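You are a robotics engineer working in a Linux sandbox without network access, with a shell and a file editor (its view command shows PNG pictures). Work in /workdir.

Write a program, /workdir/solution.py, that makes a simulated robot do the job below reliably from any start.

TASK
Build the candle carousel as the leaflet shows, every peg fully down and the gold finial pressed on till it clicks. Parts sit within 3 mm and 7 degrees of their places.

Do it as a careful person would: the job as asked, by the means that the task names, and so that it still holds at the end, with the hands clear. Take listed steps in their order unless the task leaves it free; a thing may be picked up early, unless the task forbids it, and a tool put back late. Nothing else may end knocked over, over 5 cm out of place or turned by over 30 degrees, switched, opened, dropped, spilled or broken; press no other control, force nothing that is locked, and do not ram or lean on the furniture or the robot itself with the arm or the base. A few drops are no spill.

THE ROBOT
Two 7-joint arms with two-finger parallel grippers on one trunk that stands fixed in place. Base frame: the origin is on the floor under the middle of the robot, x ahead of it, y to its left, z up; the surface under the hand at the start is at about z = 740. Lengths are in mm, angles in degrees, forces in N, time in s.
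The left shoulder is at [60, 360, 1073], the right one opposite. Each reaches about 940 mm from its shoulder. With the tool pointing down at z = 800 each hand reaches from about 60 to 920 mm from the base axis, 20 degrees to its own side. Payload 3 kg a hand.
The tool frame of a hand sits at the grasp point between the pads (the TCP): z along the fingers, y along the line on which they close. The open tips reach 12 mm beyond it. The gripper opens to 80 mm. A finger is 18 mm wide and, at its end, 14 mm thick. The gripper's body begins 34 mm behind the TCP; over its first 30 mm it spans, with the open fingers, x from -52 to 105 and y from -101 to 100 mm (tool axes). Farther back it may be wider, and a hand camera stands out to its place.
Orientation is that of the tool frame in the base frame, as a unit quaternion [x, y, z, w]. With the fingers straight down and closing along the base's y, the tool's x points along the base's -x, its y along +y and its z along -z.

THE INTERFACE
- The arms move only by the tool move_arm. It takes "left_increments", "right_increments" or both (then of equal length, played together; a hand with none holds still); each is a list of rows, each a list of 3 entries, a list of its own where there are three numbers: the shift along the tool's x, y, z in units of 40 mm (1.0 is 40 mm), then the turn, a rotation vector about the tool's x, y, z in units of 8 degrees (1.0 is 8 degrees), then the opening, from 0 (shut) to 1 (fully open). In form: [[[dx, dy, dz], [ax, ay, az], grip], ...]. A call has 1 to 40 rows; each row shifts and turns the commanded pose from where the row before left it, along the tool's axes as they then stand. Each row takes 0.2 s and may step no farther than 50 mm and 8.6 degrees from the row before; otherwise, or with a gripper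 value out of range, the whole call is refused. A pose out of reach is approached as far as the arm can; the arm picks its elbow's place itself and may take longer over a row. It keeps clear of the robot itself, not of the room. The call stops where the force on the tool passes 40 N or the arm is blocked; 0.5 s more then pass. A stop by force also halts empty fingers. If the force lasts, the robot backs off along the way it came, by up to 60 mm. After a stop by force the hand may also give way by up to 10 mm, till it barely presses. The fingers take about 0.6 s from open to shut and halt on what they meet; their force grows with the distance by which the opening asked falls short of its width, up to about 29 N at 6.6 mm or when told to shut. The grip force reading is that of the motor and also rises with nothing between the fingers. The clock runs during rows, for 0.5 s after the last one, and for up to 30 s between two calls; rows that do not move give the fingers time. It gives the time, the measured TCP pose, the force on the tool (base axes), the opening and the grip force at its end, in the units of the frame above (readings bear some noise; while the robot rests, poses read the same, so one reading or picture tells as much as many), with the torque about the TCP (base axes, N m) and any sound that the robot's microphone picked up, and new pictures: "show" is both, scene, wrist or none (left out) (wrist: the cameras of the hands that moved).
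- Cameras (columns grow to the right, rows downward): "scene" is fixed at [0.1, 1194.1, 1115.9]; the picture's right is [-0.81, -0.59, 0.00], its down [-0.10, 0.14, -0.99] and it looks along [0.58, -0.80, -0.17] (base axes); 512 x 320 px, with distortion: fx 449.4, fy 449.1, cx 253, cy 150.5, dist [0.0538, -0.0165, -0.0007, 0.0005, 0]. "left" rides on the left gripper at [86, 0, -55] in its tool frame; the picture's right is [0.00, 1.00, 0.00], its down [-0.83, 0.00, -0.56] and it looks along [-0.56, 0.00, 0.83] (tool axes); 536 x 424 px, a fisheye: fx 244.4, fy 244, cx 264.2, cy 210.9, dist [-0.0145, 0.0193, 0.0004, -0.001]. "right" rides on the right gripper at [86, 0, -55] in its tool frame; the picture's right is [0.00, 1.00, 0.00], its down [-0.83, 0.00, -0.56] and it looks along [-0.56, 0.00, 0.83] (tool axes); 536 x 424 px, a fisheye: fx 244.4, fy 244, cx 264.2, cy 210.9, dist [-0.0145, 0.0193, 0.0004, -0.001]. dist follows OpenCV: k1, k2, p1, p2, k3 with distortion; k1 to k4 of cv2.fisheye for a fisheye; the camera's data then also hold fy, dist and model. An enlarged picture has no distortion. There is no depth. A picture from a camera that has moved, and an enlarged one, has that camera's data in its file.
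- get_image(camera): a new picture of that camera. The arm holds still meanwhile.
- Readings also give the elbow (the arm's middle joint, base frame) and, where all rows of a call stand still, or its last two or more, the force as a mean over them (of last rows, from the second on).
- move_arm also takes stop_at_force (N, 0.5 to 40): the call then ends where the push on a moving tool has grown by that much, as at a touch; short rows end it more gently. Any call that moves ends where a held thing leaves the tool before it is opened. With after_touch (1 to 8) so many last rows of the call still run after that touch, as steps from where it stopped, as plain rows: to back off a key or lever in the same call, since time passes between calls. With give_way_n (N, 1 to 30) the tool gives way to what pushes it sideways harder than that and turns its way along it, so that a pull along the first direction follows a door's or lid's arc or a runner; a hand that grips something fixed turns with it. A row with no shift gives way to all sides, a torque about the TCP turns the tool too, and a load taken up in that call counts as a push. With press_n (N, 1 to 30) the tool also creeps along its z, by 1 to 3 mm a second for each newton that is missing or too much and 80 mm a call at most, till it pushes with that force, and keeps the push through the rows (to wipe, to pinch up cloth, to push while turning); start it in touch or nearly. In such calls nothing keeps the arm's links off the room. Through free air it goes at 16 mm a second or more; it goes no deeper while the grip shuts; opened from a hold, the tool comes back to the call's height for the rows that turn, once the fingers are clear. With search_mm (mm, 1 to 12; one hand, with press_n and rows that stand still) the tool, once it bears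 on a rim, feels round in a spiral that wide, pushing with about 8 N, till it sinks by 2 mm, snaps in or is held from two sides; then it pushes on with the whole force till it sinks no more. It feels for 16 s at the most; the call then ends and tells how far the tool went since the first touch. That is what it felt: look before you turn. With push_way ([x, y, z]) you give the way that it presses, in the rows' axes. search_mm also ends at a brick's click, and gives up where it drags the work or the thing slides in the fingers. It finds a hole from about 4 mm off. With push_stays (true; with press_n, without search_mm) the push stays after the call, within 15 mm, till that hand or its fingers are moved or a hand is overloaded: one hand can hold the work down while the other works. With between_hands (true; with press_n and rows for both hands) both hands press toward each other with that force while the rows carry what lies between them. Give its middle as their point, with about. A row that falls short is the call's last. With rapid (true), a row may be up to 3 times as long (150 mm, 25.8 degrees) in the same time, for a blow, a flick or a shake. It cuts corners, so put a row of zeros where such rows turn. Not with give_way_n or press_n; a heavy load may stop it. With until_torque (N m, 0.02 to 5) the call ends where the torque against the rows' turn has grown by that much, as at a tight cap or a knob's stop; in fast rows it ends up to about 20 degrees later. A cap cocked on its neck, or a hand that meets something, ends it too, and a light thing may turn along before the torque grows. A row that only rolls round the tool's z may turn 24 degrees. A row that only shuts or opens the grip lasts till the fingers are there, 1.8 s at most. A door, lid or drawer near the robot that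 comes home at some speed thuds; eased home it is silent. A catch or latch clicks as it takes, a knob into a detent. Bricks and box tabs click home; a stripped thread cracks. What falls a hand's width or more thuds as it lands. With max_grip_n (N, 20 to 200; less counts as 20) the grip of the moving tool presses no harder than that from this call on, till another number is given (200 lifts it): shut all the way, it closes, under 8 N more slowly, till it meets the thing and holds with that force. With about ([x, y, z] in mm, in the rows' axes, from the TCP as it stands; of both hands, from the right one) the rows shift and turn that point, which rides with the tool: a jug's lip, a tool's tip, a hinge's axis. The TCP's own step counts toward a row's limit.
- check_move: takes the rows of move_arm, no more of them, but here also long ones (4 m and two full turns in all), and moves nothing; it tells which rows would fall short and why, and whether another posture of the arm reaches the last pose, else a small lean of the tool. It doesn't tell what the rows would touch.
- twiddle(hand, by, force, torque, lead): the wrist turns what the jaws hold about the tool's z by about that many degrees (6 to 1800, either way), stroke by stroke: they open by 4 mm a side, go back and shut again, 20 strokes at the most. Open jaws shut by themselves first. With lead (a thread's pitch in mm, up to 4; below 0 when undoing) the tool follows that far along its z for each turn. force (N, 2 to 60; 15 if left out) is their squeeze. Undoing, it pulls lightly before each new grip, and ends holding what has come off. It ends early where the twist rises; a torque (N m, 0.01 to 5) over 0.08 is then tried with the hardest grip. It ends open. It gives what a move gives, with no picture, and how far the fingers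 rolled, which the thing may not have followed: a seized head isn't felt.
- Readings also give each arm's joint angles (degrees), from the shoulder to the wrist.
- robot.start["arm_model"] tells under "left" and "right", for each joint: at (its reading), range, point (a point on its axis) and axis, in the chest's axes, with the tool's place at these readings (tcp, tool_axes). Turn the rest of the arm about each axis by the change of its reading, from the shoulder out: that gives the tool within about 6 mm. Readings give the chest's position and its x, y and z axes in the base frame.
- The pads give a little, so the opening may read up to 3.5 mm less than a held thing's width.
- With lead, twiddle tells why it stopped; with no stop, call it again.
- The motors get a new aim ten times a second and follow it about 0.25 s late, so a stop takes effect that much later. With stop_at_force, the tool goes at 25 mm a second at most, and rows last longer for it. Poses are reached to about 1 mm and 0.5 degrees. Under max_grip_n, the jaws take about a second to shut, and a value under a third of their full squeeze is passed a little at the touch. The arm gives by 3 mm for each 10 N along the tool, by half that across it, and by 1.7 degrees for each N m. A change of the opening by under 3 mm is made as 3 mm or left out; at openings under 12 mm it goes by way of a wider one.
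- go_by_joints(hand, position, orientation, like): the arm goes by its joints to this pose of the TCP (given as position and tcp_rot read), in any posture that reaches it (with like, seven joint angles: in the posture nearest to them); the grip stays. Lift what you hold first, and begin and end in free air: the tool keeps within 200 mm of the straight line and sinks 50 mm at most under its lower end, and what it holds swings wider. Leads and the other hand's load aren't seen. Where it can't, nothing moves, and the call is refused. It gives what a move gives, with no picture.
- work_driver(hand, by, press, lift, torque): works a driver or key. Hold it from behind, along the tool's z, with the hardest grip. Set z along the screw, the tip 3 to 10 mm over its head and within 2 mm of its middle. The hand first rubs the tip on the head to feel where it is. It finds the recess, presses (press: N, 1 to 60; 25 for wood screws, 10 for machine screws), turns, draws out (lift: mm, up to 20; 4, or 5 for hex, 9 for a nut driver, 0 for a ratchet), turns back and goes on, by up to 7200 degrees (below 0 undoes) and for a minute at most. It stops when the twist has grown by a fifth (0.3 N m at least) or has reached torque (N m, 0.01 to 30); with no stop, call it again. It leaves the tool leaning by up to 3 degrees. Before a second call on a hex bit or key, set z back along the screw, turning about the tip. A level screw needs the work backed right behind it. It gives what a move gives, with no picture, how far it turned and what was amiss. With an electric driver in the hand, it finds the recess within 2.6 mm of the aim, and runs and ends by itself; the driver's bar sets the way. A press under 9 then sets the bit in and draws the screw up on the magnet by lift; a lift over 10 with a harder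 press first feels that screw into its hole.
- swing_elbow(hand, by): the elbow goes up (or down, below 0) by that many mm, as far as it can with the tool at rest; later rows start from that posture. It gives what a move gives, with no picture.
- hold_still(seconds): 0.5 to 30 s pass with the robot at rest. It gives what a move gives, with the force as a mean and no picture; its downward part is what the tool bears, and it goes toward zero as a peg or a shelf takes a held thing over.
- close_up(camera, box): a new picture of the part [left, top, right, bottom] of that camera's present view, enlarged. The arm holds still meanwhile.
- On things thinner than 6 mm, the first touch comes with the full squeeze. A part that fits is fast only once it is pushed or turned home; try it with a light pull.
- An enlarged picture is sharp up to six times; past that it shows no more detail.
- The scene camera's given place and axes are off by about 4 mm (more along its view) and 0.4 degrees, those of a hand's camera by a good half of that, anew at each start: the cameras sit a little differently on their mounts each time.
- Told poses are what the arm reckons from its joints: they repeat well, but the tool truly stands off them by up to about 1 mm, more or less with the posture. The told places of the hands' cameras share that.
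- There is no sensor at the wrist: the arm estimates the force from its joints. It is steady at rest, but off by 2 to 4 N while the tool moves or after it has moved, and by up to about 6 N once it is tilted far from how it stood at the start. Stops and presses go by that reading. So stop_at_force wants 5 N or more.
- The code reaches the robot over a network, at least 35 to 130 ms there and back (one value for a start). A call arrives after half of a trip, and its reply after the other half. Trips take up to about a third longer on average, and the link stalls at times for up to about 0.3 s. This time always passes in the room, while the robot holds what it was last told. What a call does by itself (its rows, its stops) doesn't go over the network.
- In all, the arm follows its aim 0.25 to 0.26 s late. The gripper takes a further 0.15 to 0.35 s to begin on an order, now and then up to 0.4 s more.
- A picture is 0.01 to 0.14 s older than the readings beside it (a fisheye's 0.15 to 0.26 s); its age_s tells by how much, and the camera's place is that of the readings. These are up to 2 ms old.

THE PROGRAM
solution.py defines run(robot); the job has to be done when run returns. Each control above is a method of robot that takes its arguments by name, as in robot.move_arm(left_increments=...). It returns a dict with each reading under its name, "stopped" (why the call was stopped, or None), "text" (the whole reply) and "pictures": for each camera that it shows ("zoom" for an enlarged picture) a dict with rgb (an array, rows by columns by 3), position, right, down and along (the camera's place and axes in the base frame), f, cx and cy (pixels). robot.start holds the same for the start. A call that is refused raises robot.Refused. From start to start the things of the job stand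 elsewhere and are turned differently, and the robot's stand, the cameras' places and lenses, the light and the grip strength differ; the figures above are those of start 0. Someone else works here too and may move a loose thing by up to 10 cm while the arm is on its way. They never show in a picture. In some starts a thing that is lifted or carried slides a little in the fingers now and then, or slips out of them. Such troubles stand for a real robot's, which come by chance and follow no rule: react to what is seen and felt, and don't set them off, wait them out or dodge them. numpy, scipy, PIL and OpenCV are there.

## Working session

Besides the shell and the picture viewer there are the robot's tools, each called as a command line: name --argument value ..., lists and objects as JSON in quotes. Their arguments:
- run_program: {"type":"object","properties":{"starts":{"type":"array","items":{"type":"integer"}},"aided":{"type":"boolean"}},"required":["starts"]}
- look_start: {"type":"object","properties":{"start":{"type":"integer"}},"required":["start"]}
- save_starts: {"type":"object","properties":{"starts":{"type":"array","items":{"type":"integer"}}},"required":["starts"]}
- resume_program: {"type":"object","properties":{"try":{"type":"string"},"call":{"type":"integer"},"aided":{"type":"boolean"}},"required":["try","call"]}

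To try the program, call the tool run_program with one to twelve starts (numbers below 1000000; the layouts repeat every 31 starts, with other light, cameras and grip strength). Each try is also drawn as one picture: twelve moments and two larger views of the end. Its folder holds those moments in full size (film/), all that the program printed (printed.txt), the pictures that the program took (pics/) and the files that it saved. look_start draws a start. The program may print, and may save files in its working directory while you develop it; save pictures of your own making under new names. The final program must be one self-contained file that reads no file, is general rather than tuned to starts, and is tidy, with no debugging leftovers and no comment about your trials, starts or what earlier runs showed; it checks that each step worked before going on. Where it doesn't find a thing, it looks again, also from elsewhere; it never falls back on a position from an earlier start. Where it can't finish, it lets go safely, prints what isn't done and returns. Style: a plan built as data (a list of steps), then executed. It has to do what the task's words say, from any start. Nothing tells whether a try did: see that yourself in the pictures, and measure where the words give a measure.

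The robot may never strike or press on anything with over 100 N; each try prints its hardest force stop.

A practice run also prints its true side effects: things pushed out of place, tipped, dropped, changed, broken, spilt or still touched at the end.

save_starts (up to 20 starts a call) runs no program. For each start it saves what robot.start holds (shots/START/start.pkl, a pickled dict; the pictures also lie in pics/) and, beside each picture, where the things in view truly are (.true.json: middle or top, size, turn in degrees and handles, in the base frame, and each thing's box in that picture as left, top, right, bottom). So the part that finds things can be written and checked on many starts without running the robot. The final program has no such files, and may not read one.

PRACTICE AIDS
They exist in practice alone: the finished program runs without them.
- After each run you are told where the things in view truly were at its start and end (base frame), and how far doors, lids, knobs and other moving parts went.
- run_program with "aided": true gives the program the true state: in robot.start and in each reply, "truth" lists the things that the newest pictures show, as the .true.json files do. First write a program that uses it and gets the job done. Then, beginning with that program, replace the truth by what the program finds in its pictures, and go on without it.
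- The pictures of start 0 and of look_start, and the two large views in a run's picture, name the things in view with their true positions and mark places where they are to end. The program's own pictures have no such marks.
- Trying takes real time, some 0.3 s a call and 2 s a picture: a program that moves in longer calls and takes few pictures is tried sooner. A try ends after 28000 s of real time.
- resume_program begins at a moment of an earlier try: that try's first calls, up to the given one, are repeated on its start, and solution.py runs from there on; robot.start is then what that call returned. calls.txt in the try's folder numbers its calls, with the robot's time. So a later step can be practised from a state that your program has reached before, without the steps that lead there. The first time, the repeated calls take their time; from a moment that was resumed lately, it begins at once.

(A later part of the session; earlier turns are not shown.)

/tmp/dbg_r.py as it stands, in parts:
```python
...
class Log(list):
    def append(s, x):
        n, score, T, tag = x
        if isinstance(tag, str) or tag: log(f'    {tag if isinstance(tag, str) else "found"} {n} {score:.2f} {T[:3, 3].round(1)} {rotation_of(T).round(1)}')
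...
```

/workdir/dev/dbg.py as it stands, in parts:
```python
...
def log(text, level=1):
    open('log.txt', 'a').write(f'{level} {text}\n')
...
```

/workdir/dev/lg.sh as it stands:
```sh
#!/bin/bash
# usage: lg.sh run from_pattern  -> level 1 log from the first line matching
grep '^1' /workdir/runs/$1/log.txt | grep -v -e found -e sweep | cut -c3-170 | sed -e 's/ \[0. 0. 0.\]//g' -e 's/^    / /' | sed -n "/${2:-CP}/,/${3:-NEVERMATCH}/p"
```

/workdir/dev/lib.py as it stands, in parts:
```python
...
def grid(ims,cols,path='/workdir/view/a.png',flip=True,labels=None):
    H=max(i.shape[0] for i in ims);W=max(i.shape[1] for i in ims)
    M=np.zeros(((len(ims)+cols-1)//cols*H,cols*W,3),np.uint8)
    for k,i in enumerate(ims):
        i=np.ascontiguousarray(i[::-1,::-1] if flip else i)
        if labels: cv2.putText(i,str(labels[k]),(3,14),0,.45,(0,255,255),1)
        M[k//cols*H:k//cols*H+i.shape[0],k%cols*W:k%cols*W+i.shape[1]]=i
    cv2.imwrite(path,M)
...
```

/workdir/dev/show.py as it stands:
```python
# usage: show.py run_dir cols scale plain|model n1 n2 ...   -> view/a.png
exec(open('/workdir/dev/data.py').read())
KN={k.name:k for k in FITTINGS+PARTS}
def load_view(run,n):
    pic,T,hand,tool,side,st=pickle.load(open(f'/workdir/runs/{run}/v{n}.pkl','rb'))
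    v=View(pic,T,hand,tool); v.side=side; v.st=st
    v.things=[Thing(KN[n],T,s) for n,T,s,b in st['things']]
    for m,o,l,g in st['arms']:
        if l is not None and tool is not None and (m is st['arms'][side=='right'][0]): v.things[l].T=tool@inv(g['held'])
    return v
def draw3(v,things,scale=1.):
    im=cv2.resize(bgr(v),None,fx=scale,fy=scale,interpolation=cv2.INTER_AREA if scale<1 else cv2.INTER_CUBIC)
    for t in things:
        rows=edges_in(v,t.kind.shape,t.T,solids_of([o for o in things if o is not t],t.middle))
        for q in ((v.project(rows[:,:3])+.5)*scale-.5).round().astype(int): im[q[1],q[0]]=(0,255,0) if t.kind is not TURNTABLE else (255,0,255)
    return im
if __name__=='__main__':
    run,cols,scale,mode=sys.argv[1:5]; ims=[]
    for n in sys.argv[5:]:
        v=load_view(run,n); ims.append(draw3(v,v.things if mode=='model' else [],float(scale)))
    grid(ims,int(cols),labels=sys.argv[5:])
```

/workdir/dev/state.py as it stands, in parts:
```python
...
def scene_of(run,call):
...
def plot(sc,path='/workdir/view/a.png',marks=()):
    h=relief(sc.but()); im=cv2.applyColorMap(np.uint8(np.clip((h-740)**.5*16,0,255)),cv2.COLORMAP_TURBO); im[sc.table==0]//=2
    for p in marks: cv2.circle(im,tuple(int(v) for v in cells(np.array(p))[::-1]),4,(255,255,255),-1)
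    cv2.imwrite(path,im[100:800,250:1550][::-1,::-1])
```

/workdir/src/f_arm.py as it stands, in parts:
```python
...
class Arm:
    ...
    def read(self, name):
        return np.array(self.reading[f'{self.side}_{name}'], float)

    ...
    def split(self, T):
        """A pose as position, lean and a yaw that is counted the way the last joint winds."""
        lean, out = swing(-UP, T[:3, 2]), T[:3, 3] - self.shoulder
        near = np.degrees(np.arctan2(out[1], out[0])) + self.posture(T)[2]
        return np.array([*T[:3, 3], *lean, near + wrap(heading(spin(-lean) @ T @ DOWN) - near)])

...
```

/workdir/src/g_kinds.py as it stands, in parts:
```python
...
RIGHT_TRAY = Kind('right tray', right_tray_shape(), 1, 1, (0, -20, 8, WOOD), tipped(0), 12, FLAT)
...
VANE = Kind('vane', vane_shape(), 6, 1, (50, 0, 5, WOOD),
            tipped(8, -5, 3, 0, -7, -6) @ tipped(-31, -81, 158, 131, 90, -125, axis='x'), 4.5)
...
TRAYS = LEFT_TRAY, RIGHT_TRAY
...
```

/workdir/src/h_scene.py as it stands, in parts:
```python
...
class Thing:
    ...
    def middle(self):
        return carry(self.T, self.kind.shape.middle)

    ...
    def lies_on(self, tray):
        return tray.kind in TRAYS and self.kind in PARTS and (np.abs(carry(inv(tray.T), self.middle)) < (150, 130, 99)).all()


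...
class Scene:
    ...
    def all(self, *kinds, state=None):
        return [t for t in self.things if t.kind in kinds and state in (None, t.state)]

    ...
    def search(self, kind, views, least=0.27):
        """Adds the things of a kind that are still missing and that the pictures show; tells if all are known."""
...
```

View /workdir/view/a.png

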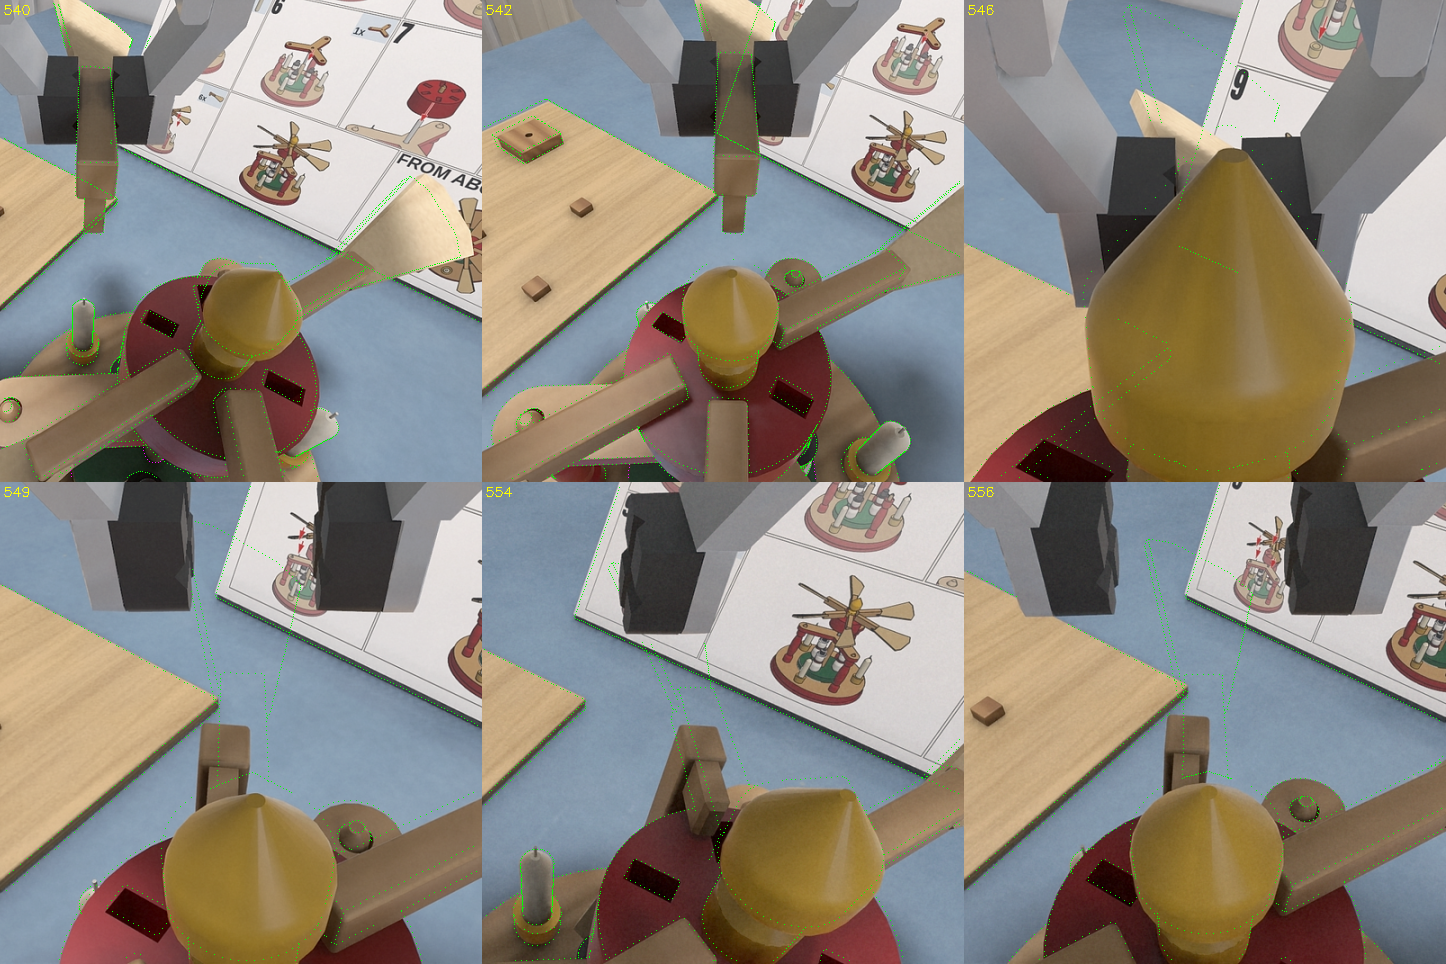

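```bash
cd /workdir && cat > /tmp/st.py <<'E'
import re,glob,sys
rows=[]
for f in sorted(glob.glob('runs/02[3-7]_*/log.txt')):
    L=[l.rstrip() for l in open(f) if l[0]=='1']
    for i,l in enumerate(L):
        m=re.search(r'down (\S+) (\S+) .*vane (\S+) (\[.*?\])',l)
        if m and float(m[3])<7.5:
            nx=' | '.join(re.sub(r'\s+',' ',x[2:]) for x in L[i+1:i+3])
            rows.append((float(m[3]),f.split('/')[1],m[4],nx[:150]))
for r in sorted(rows): print(*r)
E
python /tmp/st.py | awk '{print}' | cut -c1-200 | awk 'NR%6==0 || NR>150' | head -90; python /tmp/st.py | wc -l
```

```text
-1.7 025_start52 [ 0.5  0.5 -0. ]  grip w8.1 vane 0.57 [ 0. 0. -0.] [ 0.2 -0. -0. ] |  seated vane 0.62 [-0.6 -0.1 0.3] [ 2.8 -0. -0.1]
-1.4 027_start60 [-0.2 -0.1 -0. ]  grip w8.2 vane 0.62 [ 0. -0.1 0.2] [-0.3 0.2 0.1] |  seated vane 0.70 [ 0.1 0.1 -0. ] [-3.2 3.4 0. ]
-1.18 027_start63 [ 0.5  0.2 -0. ]  grip w8.3 vane 0.68 [0. 0.2 0.1] [ 0.8 0. -0.1] |  seated vane 0.66 [-0. 0.2 2.1] [ 2.3 -1.5 -0.2]
-1.05 024_start42 [ 0.  -0.5 -0. ]  grip w8.0 vane 0.60 [-0. -0.3 -0. ] [-0.9 0.1 0.3] |  seated vane 0.62 [-0.4 0.3 0.1] [ 3.1 -3.1 -0.3]
-0.84 025_start35 [ 0.4  0.1 -0. ]  grip w8.4 vane 0.63 [0. 0.5 2. ] [ 2.9 4.6 -0.2] |  seated vane 0.72 [0.2 0.5 0.7] [1.8 0.8 0.1]
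-0.66 027_start50 [ 0.1 -0.4 -0. ]  grip w8.2 vane 0.64 [ 0. -0.2 0.1] [-0.5 0.1 0.1] |  seated vane 0.67 [0.2 0.1 0.2] [-3.4 3.4 -0.2]
-0.5 027_start73 [-0.5  0.  -0. ]  grip w8.4 vane 0.51 [-0. 0.3 0. ] [ 0.9 0. -0.2] |  seated vane 0.74 [ 0.4 -0.1 0.5] [ 0. -2.3 0. ]
-0.43 024_start54 [ 0.1  0.3 -0. ]  grip w8.1 vane 0.60 [-0. -0. -0.] [-0.1 -0. 0.1] |  seated vane 0.67 [0.3 0.2 0.2] [-0.6 4.7 0.2]
-0.4 024_start54 [ 0.7  0.2 -0. ]  grip w9.0 vane 0.54 [-0. 0.1 0.3] [0.5 0.7 0.1] |  seated vane 0.69 [0.2 2.3 0.9] [-6.2 -0.2 0.2]
-0.27 027_start50 [ 0.1 -0.3 -0. ]  grip w8.2 vane 0.59 [ 0. 0.4 -0.1] [ 1.5 -0.1 -0.3] |  seated vane 0.68 [ 0.2 -1. 2.3] [-2. -4.7 0.1]
-0.1 027_start58 [ 0.6  0.4 -0. ]  grip w8.2 vane 0.62 [-0. 0.1 -0. ] [ 0.2 -0. -0.1] |  seated vane 0.69 [0.4 1. 2. ] [5.3 0.3 0. ]
0.01 025_start37 [-0.2 -0.  -0. ]  grip w8.5 vane 0.14 [ 1.1 0.1 -14.9] [ -0. -10.1 -0.4] |  seated vane 0.51 [ 0. -0.3 3.1] [-1.8 -5.8 0.2]
0.26 024_start42 [ 0.2  0.  -0. ]  grip w8.0 vane 0.48 [-0.2 0.2 0.1] [ 0.9 0.6 -0.1] |  seated vane 0.68 [-0.2 -0. 0.6] [ 1.8 3.9 -0. ]
0.55 023_start28 [ 0.   0.2 -0. ]  grip w8.5 vane 0.61 [0.1 0.2 0. ] [ 0.8 -0. -0.1] |  seated vane 0.62 [-0.7 3.2 1.9] [-5.9 -4. 0.4]
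0.89 025_start37 [-0.7  0.5 -0. ]  grip w8.1 vane 0.51 [-0. -0. -0.] [-0.2 0. 0. ] |  seated vane 0.62 [0.4 0.8 1.5] [-1. 1.8 -0.4]
6.01 024_start54 [ 1.1  1.  -0. ]  grip w7.9 vane 0.61 [ 2.5 0.2 -1.2] [ 0.4 2.1 -0.2] |  seated vane 0.14 [ 0. 0.2 -0.2] [ 2.1 -2.1 -0.1]
96
```

```bash
cd /workdir && python /tmp/st.py | tail -14 | cut -c1-220; python /tmp/st.py | awk '{ if ($0 ~ /grip w[0-9.]+ vane 0\.[012]/) print }' | cut -c1-200; echo; grep -h 'down .* vane' runs/02[3-7]_*/log.txt | awk '{for(i=1;i<=NF;i++) if($i=="vane") print int($(i+1))}' | sort -n | uniq -c; sed -n '/def vane_shape/,/^def [a-uw-z]/p;/def hub_shape/,/^def [a-gi-z]/p' src/c_parts.py
```

```text
0.46 027_start58 [-0.3 -0.2 -0. ]  grip w8.2 vane 0.53 [-0.2 -0.2 0.3] [-0.8 0.9 0.1] |  seated vane 0.63 [ 0. -0.1 -0.2] [ 0.5 4.8 -0.1]
0.55 023_start28 [ 0.   0.2 -0. ]  grip w8.5 vane 0.61 [0.1 0.2 0. ] [ 0.8 -0. -0.1] |  seated vane 0.62 [-0.7 3.2 1.9] [-5.9 -4. 0.4]
0.58 025_start64 [ 0.7  0.4 -0. ]  grip w8.1 vane 0.65 [-0. -0.1 -0.1] [-0.5 -0. -0. ] |  seated vane 0.65 [-0. -0.1 0.5] [ 2. -4. -1.5]
0.59 025_start37 [-0.3  0.3 -0. ]  grip w8.5 vane 0.59 [-0. -0.3 0. ] [-1. 0.1 0.3] |  seated vane 0.63 [0.1 0.6 0.4] [ 0.7 -4.8 0.2]
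0.69 023_start28 [ 0.4  0.2 -0. ]  grip w8.3 vane 0.06 [ 1.3 -12.4 -1.2] [-6.8 0.6 13.3] |  seated vane 0.47 [1.8 0.3 5.7] [-6.9 4. 0.3]
0.69 025_start52 [ 0.6  0.6 -0. ]  grip w8.1 vane 0.59 [-0. 0.2 -0.1] [ 0.6 -0.1 -0.1] |  seated vane 0.64 [0.4 0.8 1.2] [-3.4 -2.6 -0.3]
0.71 025_start41 [-0.2  0.4 -0. ]  grip w8.1 vane 0.47 [-0. -0.2 -0. ] [-0.8 0.1 0.2] |  seated vane 0.66 [ 0.1 0.5 -0.3] [-2.7 -3.1 0.5]
0.89 025_start37 [-0.7  0.5 -0. ]  grip w8.1 vane 0.51 [-0. -0. -0.] [-0.2 0. 0. ] |  seated vane 0.62 [0.4 0.8 1.5] [-1. 1.8 -0.4]
1.12 025_start52 [ 0.4 -0.7 -0. ]  grip w8.1 vane 0.57 [ 0. 0. -0.] [ 0.3 -0. 0.1] |  seated vane 0.63 [ 0.5 -0.2 2.6] [-0.4 -5.7 0.2]
1.51 027_start68 [ 0.  -0.2 -0. ]  grip w8.1 vane 0.61 [-0. -0.2 -0.2] [-0.7 -0. 0.1] |  seated vane 0.64 [ 0.4 -0.2 1.7] [-2.4 4.5 -0.1]
1.57 025_start41 [ 0.5  0.1 -0. ]  grip w8.1 vane 0.59 [-0.1 0.1 -0. ] [0.4 0.1 0. ] |  seated vane 0.65 [ 0.1 -0.2 -0. ] [-4.4 1.6 0. ]
4.22 027_start73 [ 0.7 -0.1 -0. ]  grip w9.3 vane 0.06 [ 0.2 -0.4 -0.5] [-0.1 -1.2 0.9] |  seated vane 0.02 [ 0.1 -0.2 -0.4] [-1.5 2.1 0.9]
4.46 024_start42 [ 0.1 -0.6 -0. ]  grip w8.0 vane 0.58 [-0. 0. 0.] [0. 0. 0.] |  seated vane 0.66 [-0.9 -0.2 1.8] [-1. -3.6 0.3]
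6.01 024_start54 [ 1.1  1.  -0. ]  grip w7.9 vane 0.61 [ 2.5 0.2 -1.2] [ 0.4 2.1 -0.2] |  seated vane 0.14 [ 0. 0.2 -0.2] [ 2.1 -2.1 -0.1]
-2.02 027_start68 [ 0.1 -0.1 -0. ]  grip w9.0 vane 0.09 [-0.6 -6.7 6.8] [-4.1 9.9 7.3] |  seated vane 0.69 [ 0.4 -0.1 0.6] [2. 3. 0.2]
-1.66 025_start41 [-0.3  0.4 -0. ]  grip w9.2 vane 0.02 [-0. -0.9 0.1] [-0. 0.2 2. ] |  seated vane 0.58 [ 0.5 0.3 -0.1] [1.5 3.9 0.7]
-1.63 027_start83 [ 0.1 -0.6 -0. ]  grip w9.1 vane 0.00 [0. 0. 0.] [-0. 0. -0.] |  seated vane 0.66 [ 0.4 -0.1 -0.2] [-0.5 3.6 0.1]
-1.15 025_start35 [-0.  -0.6 -0. ]  grip w9.1 vane 0.04 [ 0.1 -0.1 -0.3] [ 0.1 -0.6 0.4] |  seated vane 0.55 [ 0.4 -0. -0.1] [ 1. 4.7 -0.3]
-1.05 027_start58 [-0.4  0.3 -0. ]  grip w9.6 vane 0.09 [0. 0.1 0.4] [ 0. -9.9 -0.2] |  seated vane 0.61 [-0.5 0.3 0.5] [ 2.5 -1. 0.2]
-0.89 025_start64 [-0.2 -0.5 -0. ]  grip w8.6 vane 0.07 [-5.7 0.1 24.6] [ 0.3 50. -0.1] |  seated vane 0.59 [-0. 2. -0.8] [-3.9 -0.7 0.2]
-0.77 027_start83 [-0.5 -0.4 -0. ]  grip w9.2 vane 0.00 [ 0. 0.1 -0.1] [ 0. -0.1 -0.2] |  seated vane 0.61 [-1.5 0.4 2.5] [ 2.9 -3.2 -0.5]
-0.57 027_start83 [-0.6 -0.3 -0. ]  grip w8.9 vane 0.24 [ -0.5 -0.6 -14.5] [-0.2 -8. -0.2] |  seated vane 0.64 [-0.5 1. -0.8] [-4.7 0. 0.6]
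-0.33 027_start58 [ 0.3 -0.1 -0. ]  grip w9.4 vane 0.00 [-0. -0. 0.] [-0. -0. -0.] |  seated vane 0.64 [0.8 0.5 0.1] [-3.6 -0.3 0.3]
-0.27 027_start63 [-0.3  0.5 -0. ]  grip w9.2 vane 0.05 [-0.1 -0. 0.2] [-0.1 0.4 0. ] |  seated vane 0.64 [ 0.2 0.8 -0. ] [-2.3 2.8 0.2]
0.0 027_start60 [ 0.3  0.1 -0. ]  grip w8.2 vane 0.18 [ 0.3 0.1 -14.5] [-0. -9.3 -0.3] |  seated vane 0.64 [ 0.3 0. -0.1] [0.4 4. 0. ]
0.01 025_start37 [-0.2 -0.  -0. ]  grip w8.5 vane 0.14 [ 1.1 0.1 -14.9] [ -0. -10.1 -0.4] |  seated vane 0.51 [ 0. -0.3 3.1] [-1.8 -5.8 0.2]
0.1 023_start3 [-0.1 -0.2 -0. ]  grip w8.3 vane 0.14 [ 0.8 -0.1 -14.7] [-0.2 -9.9 -0.1] |  seated vane 0.52 [ 0.1 -0.3 5.4] [6.3 3.5 0.7]
0.17 025_start41 [ 0.7 -0.2 -0. ]  grip w8.9 vane 0.05 [-0.2 -0.1 0.4] [-0.2 1. 0.2] |  seated vane 0.64 [0.1 1.2 0.4] [-2.8 3.4 -0.3]
0.69 023_start28 [ 0.4  0.2 -0. ]  grip w8.3 vane 0.06 [ 1.3 -12.4 -1.2] [-6.8 0.6 13.3] |  seated vane 0.47 [1.8 0.3 5.7] [-6.9 4. 0.3]
4.22 027_start73 [ 0.7 -0.1 -0. ]  grip w9.3 vane 0.06 [ 0.2 -0.4 -0.5] [-0.1 -1.2 0.9] |  seated vane 0.02 [ 0.1 -0.2 -0.4] [-1.5 2.1 0.9]

      4 -2
     21 -1
     65 0
      3 1
      2 4
      1 6
      3 8
      2 9
      7 11
     12 12
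      4 13
      6 14
      5 15
def hub_shape():
    shape = Shape(1).lathe([(27.85, 0, RED), (27.85, 24, RED), (3, 24, WOOD), (3, 31, WOOD), (2, 33, WOOD)])
    for T in round_about(6):
        shape.slot(carry(T, [(13.9, -2.6, 24), (24.1, -2.6, 24), (24.1, 2.6, 24), (13.9, 2.6, 24)]))
    return shape.bore((0, 0), 3.1, 0, -1)


def finial_shape():
def vane_shape():
    blade = [(x, side * y) for x, y in ((35.4, 5.8), (99.1, 18.45), (104.7, 10)) for side in (1, -1)]
    shape = Shape(1.2).box(17.75, 0, 22.75, 4.4, 0, 9.9, WOOD).box(0, 0, 5, 2.45, -12, 0.01, WOOD)
    return shape.block(carry(shift(z=4.75) @ turn('x', 29), prism(blade, -1.15, 1.15)), WOOD).joined()


def left_tray_shape():
```

```bash
cd /workdir && cat src/d_vision.py; grep -B3 'grip w9.1 vane 0.00\|grip w9.2 vane 0.00' runs/027_start83/log.txt | grep picture; grep -B3 'grip w9.6 vane 0.09\|grip w9.4 vane 0.00' runs/027_start58/log.txt | grep picture;  grep -B3 'grip w8.2 vane 0.18' runs/027_start60/log.txt | grep picture
```

```text
# ---------------------------------------------------------------- pictures

MOUNT = shift(85.6, 0, -54.7) @ turn('y', -34.15) @ turn('z', 90)
OPPONENT = np.array([[1 / 3, 1 / 3, 1 / 3], [1.5, -1.5, 0], [0, -1.5, 1.5]], np.float32)
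WAYS = 8    # into how many directions edges are sorted
# For each ink the range of log brightness over its surroundings, of log red / green and of log blue / green.
INKS = {WOOD: ((-2, 2), (0.02, 0.36), (-0.45, -0.14)), RED: ((-3, 2), (0.42, 3), (-0.35, 0.3)),
        GREEN: ((-3, 2), (-3, -0.15), (-0.6, -0.12)), GOLD: ((-3, 2), (0.08, 0.7), (-3, -0.55)),
        WHITE: ((-0.2, 3), (-0.03, 0.15), (-0.12, 0.06)), BLACK: ((-4, 0), (-0.05, 0.1), (-0.06, 0.11)),
        STEEL: ((-3, 3), (-0.15, 0.2), (-0.2, 0.15)), BLUE: ((-1, 1), (-0.26, -0.1), (0.1, 0.24))}


def sample(image, uv):
    uv = np.ascontiguousarray(uv, np.float32)
    flat = uv.reshape(-1, uv.shape[-2], 2)
    out = cv2.remap(image, flat, None, cv2.INTER_LINEAR, borderMode=cv2.BORDER_REPLICATE)
    return out.reshape(uv.shape[:-1] + image.shape[2:])


def camera_pose(picture):
    axes = np.column_stack([picture['right'], picture['down'], picture['along']])
    return pose(Rotation.from_matrix(axes).as_matrix(), picture['position'])


class View:
    """A picture with its camera's pose and the solids of the hand that took it."""

    def __init__(self, picture, T, hand=NOTHING, tool=None):
        self.picture, self.T, self.hand, self.tool = picture, T, hand, tool
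        self.eye, self.f = T[:3, 3], picture['f']
        self.size = np.array(picture['rgb'].shape[1::-1])
        self.rgb = picture['rgb'].astype(np.float32)
        self.blurred = {}

    def within(self, frame):
        """The same view, told in the axes of another frame."""
        view = copy(self)
        view.T, view.hand = inv(frame) @ self.T, place_planes(inv(frame), self.hand)
        view.eye = view.T[:3, 3]
        return view

    def project(self, points):
        p = (np.asarray(points, float) - self.eye) @ self.T[:3, :3]
        pic = self.picture
        if pic.get('model') == 'fisheye':
            r = np.hypot(p[..., 0], p[..., 1]) + 1e-9
            t = np.arctan2(r, p[..., 2])
            scale = t * (1 + sum(k * t ** (2 * i + 2) for i, k in enumerate(pic['dist']))) / r
        else:
            scale = 1 / np.maximum(p[..., 2], 1e-3)
        return p[..., :2] * scale[..., None] * (pic['f'], pic.get('fy', pic['f'])) + (pic['cx'], pic['cy'])

    def holds(self, uv, margin=3):
        return ((uv > margin) & (uv < self.size - 1 - margin)).all(-1)

    def scale(self, point):
        """Pixels to the millimetre at a point."""
        return self.f / max((point - self.eye) @ self.T[:3, 2], 0.5 * norm(point - self.eye))

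    def level(self, blur):
        blur = round(2 * np.log2(max(blur, 0.7))) / 2
        if blur not in self.blurred:
            self.blurred[blur] = cv2.GaussianBlur(cv2.transform(self.rgb, OPPONENT), (0, 0), 2 ** blur)
        return self.blurred[blur]

    @cached_property
    def colour(self):
        r, g, b = cv2.split(np.log(cv2.GaussianBlur(self.rgb, (0, 0), 1) + 10))
        light = (r + g + b) / 3
        return light - cv2.blur(light, (161, 161)), r - g, b - g

    @cached_property
    def paint(self):
        """For each ink, how well each pixel matches it."""
        def match(ranges):
            off = [(c - np.clip(c, *r)) / s for c, r, s in zip(self.colour, ranges, (0.25, 0.05, 0.05))]
            return np.exp(-0.5 * sum(o * o for o in off))
        return np.stack([match(INKS[ink]) for ink in sorted(INKS)])

    @cached_property
    def gaps(self):
        """For each direction, how far each pixel is from an edge that runs that way."""
        image = self.level(1)
        slopes = np.stack([cv2.Sobel(image, -1, *d) * np.float32([1, 0.5, 0.5]) for d in ((1, 0), (0, 1))])
        grain = cv2.medianBlur(np.uint8(np.minimum(5 * norm(slopes, axis=0).max(2), 255)), 41) / 5
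        dx, dy = 100 * slopes / np.maximum(0.08 * (image[..., 0] + 20), 2.2 * grain)[..., None]
        edge = cv2.Canny(dx.astype(np.int16), dy.astype(np.int16), 100, 180, L2gradient=True) > 0
        way = np.arctan2(2 * (dx * dy).sum(2), (dx * dx - dy * dy).sum(2)) / (2 * np.pi) * WAYS
        masks = [np.uint8(~edge | (np.abs(wrap(way - k, WAYS)) > 0.9)) for k in range(WAYS)]
        return np.stack([cv2.distanceTransform(mask, cv2.DIST_L2, 3) for mask in masks])

    def look_up(self, maps, layers, points):
        u, v = np.moveaxis(np.clip(self.project(points) + 0.5, 0, self.size - 1).astype(int), -1, 0)
        return maps[layers, v, u]

    def visible(self, points, solids):
        keep = self.holds(self.project(points))
        keep[keep] = ~hidden(points[keep], self.eye, np.concatenate([solids, self.hand]))
        return keep


def white_balance(picture):
    """The gains for red, green and blue that give the table in a picture its true blue."""
    view = View(picture, camera_pose(picture))
    uv = view.project(np.mgrid[560:900:4, -600:600:4, TABLE:TABLE + 1].reshape(3, -1).T)
    logs = np.log(sample(cv2.GaussianBlur(view.rgb, (0, 0), 1.5), uv[view.holds(uv)][None])[0] + 10)
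    blueness = logs[:, 2] - logs[:, 0]
    table = np.median(logs[np.abs(blueness - np.percentile(blueness, 92)) < 0.08], 0)
    return np.exp((-0.145, 0, 0.14) - table + table[1]).astype(np.float32)


def mosaic(wide, tiles, centre, half, pitch):
    """A picture straight down from the wide view's place, pieced together from it and its enlarged tiles."""
    count, f = int(2 * half / pitch), (wide.eye[2] - centre[2]) / pitch
    cx, cy = (wide.eye[:2] - centre[:2]) * (1, -1) / pitch + count / 2
    u, v = np.meshgrid(np.arange(count), np.arange(count))
    points = np.stack([wide.eye[0] + (u - cx) * pitch, wide.eye[1] - (v - cy) * pitch, u * 0 + centre[2]], -1)
    coarse = sample(wide.rgb, wide.project(points))
    rgb, total = coarse * 1e-3, np.full((count, count, 1), 1e-3)
    for tile in tiles:
        uv = tile.project(points)
        weight = np.clip(np.minimum(uv - 2, tile.size - 3 - uv).min(-1, keepdims=True) / 30, 0, 1)
        patch = sample(tile.rgb, uv) * weight
        rgb, total = rgb + patch * (coarse * weight).sum((0, 1)) / (patch.sum((0, 1)) + 1), total + weight
    return View({'rgb': rgb / total, 'f': f, 'cx': cx, 'cy': cy}, pose(at=wide.eye) @ turn('x', 180), wide.hand)


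def trace(view, rows, reach):
    """Looks across each model edge for the picture's edge: its place, normal, offset and strength."""
    uv = view.project(rows[:, :3])
    along = unit(view.project(rows[:, :3] + 0.1 * rows[:, 3:6]) - uv)
    across = along[:, ::-1] * (-1, 1)
    step = max(0.7, reach / 5)
    s = np.arange(-12, 13) * step
    grid = uv[:, None] + s[None, :, None] * across[:, None]
    image = view.level(0.7 * step)
    lines = [sample(image, grid + k * 1.5 * step * along[:, None]) for k in (-1, 0, 1)]
    mean = sum(lines) / 3
    change = norm(mean[:, 2:] - mean[:, :-2], axis=2)
    slant = norm(lines[2] - lines[0], axis=2)[:, 1:-1] / 1.5
    left, mid, right = change[:, :-2], change[:, 1:-1], change[:, 2:]
    clean = np.maximum(mid - slant[:, 1:-1], 0) * (mid >= left) * (mid > right) / (mean[:, 2:-2, 0] + 20)
    strength = clean ** 2 / (clean ** 2 + 0.06 ** 2)
    offset = s[2:-2] + step * 0.5 * (left - right) / np.minimum(left - 2 * mid + right, -1e-6) * (clean > 0)
    best = (strength * np.exp(-0.5 * (offset / reach) ** 2)).argmax(1)
    pick = np.arange(len(uv)), best
    return uv + offset[pick][:, None] * across, across, offset[pick], strength[pick]


def placed(rows, T, count):
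    """At most so many of the rows of point, directions and ink, moved by T."""
    rows = rows[np.linspace(0, len(rows) - 1, min(count, len(rows))).astype(int)]
    return np.hstack([carry(T, rows[:, :3]), rows[:, 3:6] @ T[:3, :3].T, rows[:, -1:]])


def edges_in(view, shape, T, solids, count=900):
    """The model's edge points that the view can see."""
    rows = placed(shape.outline(carry(inv(T), view.eye)), T, count)
    return rows[view.visible(rows[:, :3], np.concatenate([place_planes(T, shape.solids), solids]))]


def rate(shape, poses, views, reach, solids=NOTHING, count=100):
    """How well the pictures bear out each of some poses that lie near the first one, from 0 to 1."""
    T, moves = poses[0], poses @ inv(poses[0])
    edge, paint, edge_count, paint_count = np.zeros(len(poses)), np.zeros(len(poses)), 0, 0
    for view in views:
        rows = edges_in(view, shape, T, solids, count)
        if len(rows) < 3:
            continue
        along = view.project(rows[:, :3] + 0.1 * rows[:, 3:6]) - view.project(rows[:, :3])
        ways = np.round(np.arctan2(along[:, 0], -along[:, 1]) / np.pi * WAYS).astype(int) % WAYS
        gaps = view.look_up(view.gaps, ways, carry(moves, rows[:, :3])) / max(reach * view.scale(rows[0, :3]), 1)
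        edge, edge_count = edge + (1 / (1 + gaps * gaps)).sum(1), edge_count + len(rows)
        facing = np.sum(shape.skin[:, 3:6] * unit(carry(inv(T), view.eye) - shape.skin[:, :3]), 1) > 0.3
        rows = placed(shape.skin[facing], T, count // 2)
        rows = rows[view.visible(rows[:, :3], np.concatenate([place_planes(T, shape.solids), solids]))]
        paint = paint + view.look_up(view.paint, rows[:, 6].astype(int), carry(moves, rows[:, :3])).sum(1)
        paint_count += len(rows)
    return edge / (edge_count + 0.1 * count) * (0.2 + 0.8 * paint / (paint_count + 1))


def polish(shape, T, views, spreads, slack, solids=NOTHING):
    """A random search round T in ever smaller spreads (mm); slack caps its steps (mm, degrees)."""
    random = np.random.default_rng(0)
    for spread in spreads:
        arms = carry(T, shape.skin[::5, :3]) - carry(T, shape.middle)
        inertia, axes = np.linalg.eigh(np.eye(3) * np.sum(arms * arms) - arms.T @ arms)
        steps = random.normal(size=(300, 6)) * spread * (np.arange(300) > 0)[:, None]
        steps[:, 3:] = steps[:, 3:] * np.minimum(np.degrees(np.sqrt(len(arms) / inertia)), 5) @ axes.T
        steps *= np.minimum(1, np.array(slack) / steps.std(0))

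        def moved(step):
            return pose(at=step[..., :3]) @ spin(step[..., 3:], carry(T, shape.middle)) @ T
        score = rate(shape, moved(steps), views, 0.6 * spread, solids, 160)
        T = moved(steps[np.argsort(-score)[:5]].mean(0))
    return T


def fit(shape, T, views, reaches, slack, solids=NOTHING, expected=None, middle=None):
    """The pose near T at which the model's edges lie on the pictures' edges.

    slack (mm, degrees) is how far it is likely to be from the expected pose, turning about its middle.
    """
    start, middle = T if expected is None else expected, shape.middle if middle is None else middle
    prior = np.diag(1 / np.array(slack, float) ** 2)
    for reach in reaches:
        matches = []
        for view in views:
            rows = edges_in(view, shape, T, solids)
            if len(rows) > 5:
                scale = view.scale(carry(T, middle))
                spot, across, _, strength = trace(view, rows, max(reach * scale, 1.0))
                matches.append((view, carry(inv(T), rows[:, :3]), spot, across, strength, max(reach * scale / 2, 0.6)))
        for _ in range(3):
            pivot = carry(T, middle)
            H = prior.copy()
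            pull = prior @ np.concatenate([carry(start, middle) - pivot, rotation_of(start @ inv(T))])
            for view, points, spot, across, strength, spread in matches:
                P = carry(T, points)
                uv = view.project(P)
                slope = np.sum((view.project(P + 0.01 * np.eye(3)[:, None]) - uv) * across, 2).T / 0.01
                J = np.hstack([slope, np.radians(np.cross(P - pivot, slope))])
                miss = np.sum((spot - uv) * across, 1)
                weight = strength / (1 + (miss / spread) ** 2) ** 2 / (2 * spread) ** 2
                H += J.T @ (J * weight[:, None])
                pull += J.T @ (miss * weight)
            step = np.linalg.solve(H, pull)
            T = shift(*step[:3]) @ spin(step[3:], pivot) @ T
    return T


def locate(shape, T, views, solids, slack, wide, middle=None):
    """The score and the pose of a thing that should be within slack of T, but may have shifted by the wide slack."""
    found = []
    for start, leeway, bonus in ((T, slack, 0.05), (polish(shape, T, views, (4, 3, 2, 1.4, 1, 0.7), wide, solids), wide, 0)):
        P = fit(shape, start, views, (1.5, 1, 0.6, 0.4, 0.3), leeway, solids, middle=middle)
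        found.append((rate(shape, P[None], views, 0.4, solids, 300)[0], bonus, P))
    return max(found, key=lambda row: row[0] + row[1])[::2]
2   #660 picture
2   #737 picture
2   #600 picture
2   #639 picture
2   #486 picture
```

```bash
cd /workdir && cat > /tmp/s.py <<'E'
exec(open('/workdir/dev/show.py').read().split("if __name__")[0])
ims=[];lab=[]
for run,n in (('027_start83',660),('027_start83',737),('027_start58',600),('027_start58',639),('027_start60',486),('027_start73',546)):
    v=load_view(run,n); ims.append(draw3(v,v.things,0.85)); lab.append(f'{run} {n}')
grid(ims,3,labels=lab)
E
python /tmp/s.py
```

```text
(no output)
```

View /workdir/view/a.png

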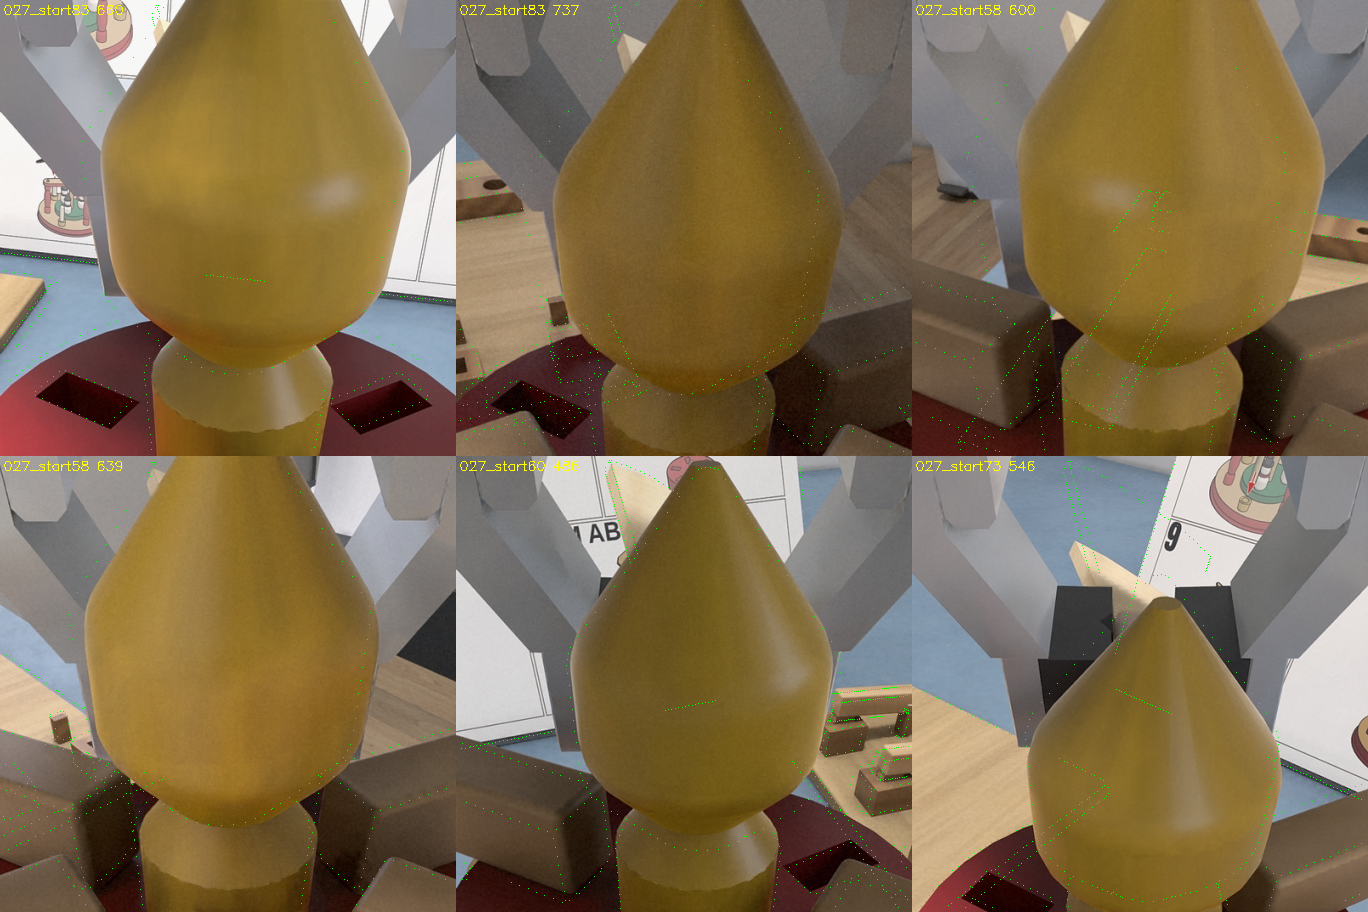

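```bash
cd /workdir && dev/lg.sh 027_start73 'CP 556 look' 'CP 678' | cut -c1-150; cat runs/027_start73/printed.txt; cat > /tmp/s.py <<'E'
exec(open('/workdir/dev/state.py').read())
sc,arms=scene_of('027_start73',653)
for t in sc.all(VANE,*TRAYS): print(t.kind.name,t.state,t.middle.round(),t.T[:3,2].round(2),t.lies_on(sc.all(RIGHT_TRAY)[0]))
plot(sc)
E
python /tmp/s.py; grep -i 'vane' shots/11/pics/000_right.true.json | head -3
```

```text
CP 556 look_for   real 3090
CP 556 scan   real 3090
 correct plinth 0.47 [678.   -2.8 739.7] [-0.2  0.1  9.5]
CP 570 fetch ['vane']  real 3162
 review vane 0.82 [ 859.2 -221.   763.9] [  2.9   3.3 -94.6]
 review vane 0.08 [ 756.9 -202.   763.5] [  0.7  98.6 141.2]
 again vane 0.35 [ 757.7 -209.4  757.4] [  2.   90.8 150.7]
 over? vane -0.01 [ 759.3 -212.1  763.7] [  2.7  90.7 151.4]
 TROUBLE a vane is not where it was 0.00
CP 582 look_for   real 3249
CP 582 scan   real 3249
 correct right tray 0.55 [ 725.5 -321.8  739.1] [-0.1  0.1 -4.7]
CP 596 fetch ['vane']  real 3310
 review vane 0.31 [ 863.3 -217.6  754.8] [ 48.3 -75.9 -81. ]
 again vane 0.31 [ 796.5 -203.6  747.9] [ 59.5 -31.6 -37.9]
 over? vane 0.01 [ 786.1 -218.9  757. ] [-119.7   47.8  -31.8]
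 TROUBLE a vane is not where it was 0.00
CP 601 look_for   real 3356
CP 601 scan   real 3356
 correct right tray 0.55 [ 725.6 -321.4  739.2] [ 0.   0.2 -4.7]
CP 615 fetch ['vane']  real 3416
 review vane 0.14 [ 614.5 -360.   761.9] [-65.8  10.9 -16.5]
 again vane 0.36 [ 616.1 -344.   776.1] [-30.8  15.8 -20.8]
 over? vane -0.03 [ 616.9 -343.8  776.6] [-31.4  16.5 -20.9]
 TROUBLE a vane is not where it was 0.00
CP 620 look_for   real 3458
CP 620 scan   real 3458
 correct right tray 0.60 [ 725.8 -321.8  739. ] [ 0.1  0.1 -4.7]
CP 634 fetch ['vane']  real 3516
 review vane 0.24 [ 598.3 -197.4  752.9] [ 38.3 -55.8 -81.4]
 again vane 0.28 [ 589.4 -279.2  771. ] [-32.2  -1.3  82.7]
 over? vane 0.03 [ 584.8 -285.8  779.7] [105.   97.8  11.9]
 TROUBLE a vane is not where it was 0.00
CP 639 look_for   real 3557
CP 639 scan   real 3557
 correct right tray 0.56 [ 725.5 -322.3  739.2] [ 0.   0.1 -4.7]
CP 653 fetch ['vane']  real 3621
CP 653 shove ['right tray', 'right tray']  real 3623
 base right tray 0.60 [ 0.1  0.8 -0.6] [-0.1 -0.1  0. ]
  #663 t1372.8 r n10 [ 631.9 -379.2  762.2] F[ 1.3 -1.3  4.4] w25.8    heard=thud
 base right tray 0.56 [ 0.6 -0.6  0. ] [-0.1 -0.  -0.2]
CP 666 fetch ['vane']  real 3713
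 review vane 0.85 [ 799.6 -222.6  766.1] [  5.    4.5 -94.8]
CP 671 take  right vane at [ 795. -275.  765.] tilt 14 twist 0 w9 firm True [23.28  0.   11.98] real 3733
 grip w8.4 vane 0.62 [-0.   0.2 -0. ] [ 0.3 -0.2 -0.4]
CP 678 set_in ['vane'] [694.   9. 893.] tilt 8 blind 0.1 real 3760
the vane does not show in its seat.
a vane is not where it was.
a vane is not where it was.
a vane is not where it was.
a vane is not where it was.
a vane is not where it was.
the vane did not go in.
^^^
  File "solution.py", line 2183, in attempt
    action(self, *arguments)
    ~~~~~~^^^^^^^^^^^^^^^^^^
  File "solution.py", line 2171, in advance
    return self.set_in(arm, step, seat)
           ~~~~~~~~~~~^^^^^^^^^^^^^^^^^
  File "solution.py", line 2323, in f
    if self.troubles >= ABORT or time.time() - T0 > LONGEST_RUN or max([t.layings for t in self.scene.things] + [0]) > 3: raise RuntimeError('dev abort')
                                                                                                                          ^^^^^^^^^^^^^^^^^^^^^^^^^^^^^^^
RuntimeError: dev abort

built 16 real 4149
left tray loose [706. 278. 746.] [ 0.   -0.01  1.  ] False
right tray loose [ 722. -318.  745.] [ 0. -0.  1.] False
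vane built [744. -31. 896.] [ 0.03 -0.01  1.  ] False
vane built [612.  27. 896.] [-0.03  0.02  1.  ] False
vane loose [ 855. -274.  764.] [ 0.01 -0.07  1.  ] True
vane built [620. -45. 896.] [-0.03 -0.02  1.  ] False
vane loose [ 579. -274.  754.] [-0.98 -0.04  0.17] False
vane loose [ 582. -342.  760.] [ 0.01 -0.01  1.  ] True
{"time_s": 0.0, "things": [{"name": "carousel plinth", "centre": [778.0, -1.0, 756.0], "size": [190.0, 190.0, 33.0], "yaw": 161.0, "tilt": 0, "foot_top_z": [740.0, 773.0], "box": [352, 167, 452, 271]}, {"name": "carousel turntable", "centre": [890.0, 364.0, 810.0], "size": [89.0, 89.0, 140.0], "yaw": -19.0, "tilt": 0, "foot_top_z": [740.0, 880.0], "box": [478, 240, 532, 311]}, {"name": "carousel snowman", "centre": [730.0, 334.0, 759.0], "size": [23.0, 23.0, 60.0], "yaw": -38.0, "tilt": 94, "foot_top_z": [744.0, 774.0], "box": [519, 197, 529, 215]}, {"name": "carousel snowman", "centre": [843.0, 242.0, 778.0], "size": [23.0, 23.0, 60.0], "yaw": -124.0, "tilt": 0, "foot_top_z": [748.0, 808.0], "box": [475, 243, 496, 269]}, {"name": "carousel snowman", "centre": [703.0, 400.0, 778.0], "size": [23.0, 23.0, 60.0], "yaw": -179.0, "tilt": 0, "foot_top_z": [748.0, 808.0], "box": [538, 193, 545, 203]}, {"name": "carousel pillar", "centre": [597.0, 365.0, 801.0], "size": [17.0, 17.0, 104.0], "yaw": -90.0, "tilt": 0, "foot_top_z": [749.0, 853.0]}, {"name": "carousel pillar", "centre": [652.0, 365.0, 801.0], "size": [17.0, 17.0, 104.0], "yaw": -90.0, "tilt": 0, "foot_top_z": [749.0, 853.0]}, {"name": "carousel pillar", "centre": [707.0, 364.0, 801.0], "size": [17.0, 17.0, 104.0], "yaw": -90.0, "tilt": 0, "foot_top_z": [749.0, 853.0], "box": [532, 195, 545, 212]}, {"name": "carousel canopy", "centre": [733.0, 222.0, 760.0], "size": [142.0, 127.0, 8.0], "yaw":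 -90.0, "tilt": 0, "foot_top_z": [756.0, 764.0], "box": [482, 174, 528, 235]}, {"name": "vane hub", "centre": [837.0, -417.0, 764.0], "size": [55.0, 55.0, 33.0], "yaw": -74.0, "tilt": 0, "foot_top_z": [748.0, 781.0], "box": [141, 240, 177, 274]}, {"name": "carousel vane", "centre": [582.0, -277.0, 754.0], "size": [110.0, 33.0, 28.0], "yaw": 92.0, "tilt": 80, "foot_top_z": [734.0, 773.0], "box": [177, 73, 280, 107]}, {"name": "carousel vane", "centre": [656.0, -254.0, 763.0], "size": [110.0, 33.0, 28.0], "yaw": -94.0, "tilt": 3, "foot_top_z": [745.0, 780.0], "box": [202, 135, 298, 166]}, {"name": "carousel vane", "centre": [706.0, -258.0, 763.0], "size": [110.0, 33.0, 28.0], "yaw": -94.0, "tilt": 3, "foot_top_z": [745.0, 780.0], "box": [204, 173, 292, 202]}, {"name": "carousel vane", "centre": [607.0, -448.0, 749.0], "size": [110.0, 33.0, 28.0], "yaw": -19.0, "tilt": 11, "foot_top_z": [726.0, 772.0], "box": [90, 79, 126, 164]}, {"name": "carousel vane", "centre": [805.0, -266.0, 763.0], "size": [110.0, 33.0, 28.0], "yaw": -94.0, "tilt": 3, "foot_top_z": [745.0, 780.0], "box": [208, 233, 282, 258]}, {"name": "carousel vane", "centre": [855.0, -270.0, 763.0], "size": [110.0, 33.0, 28.0], "yaw": -94.0, "tilt": 3, "foot_top_z": [745.0, 780.0], "box": [211, 257, 278, 278]}]}
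```

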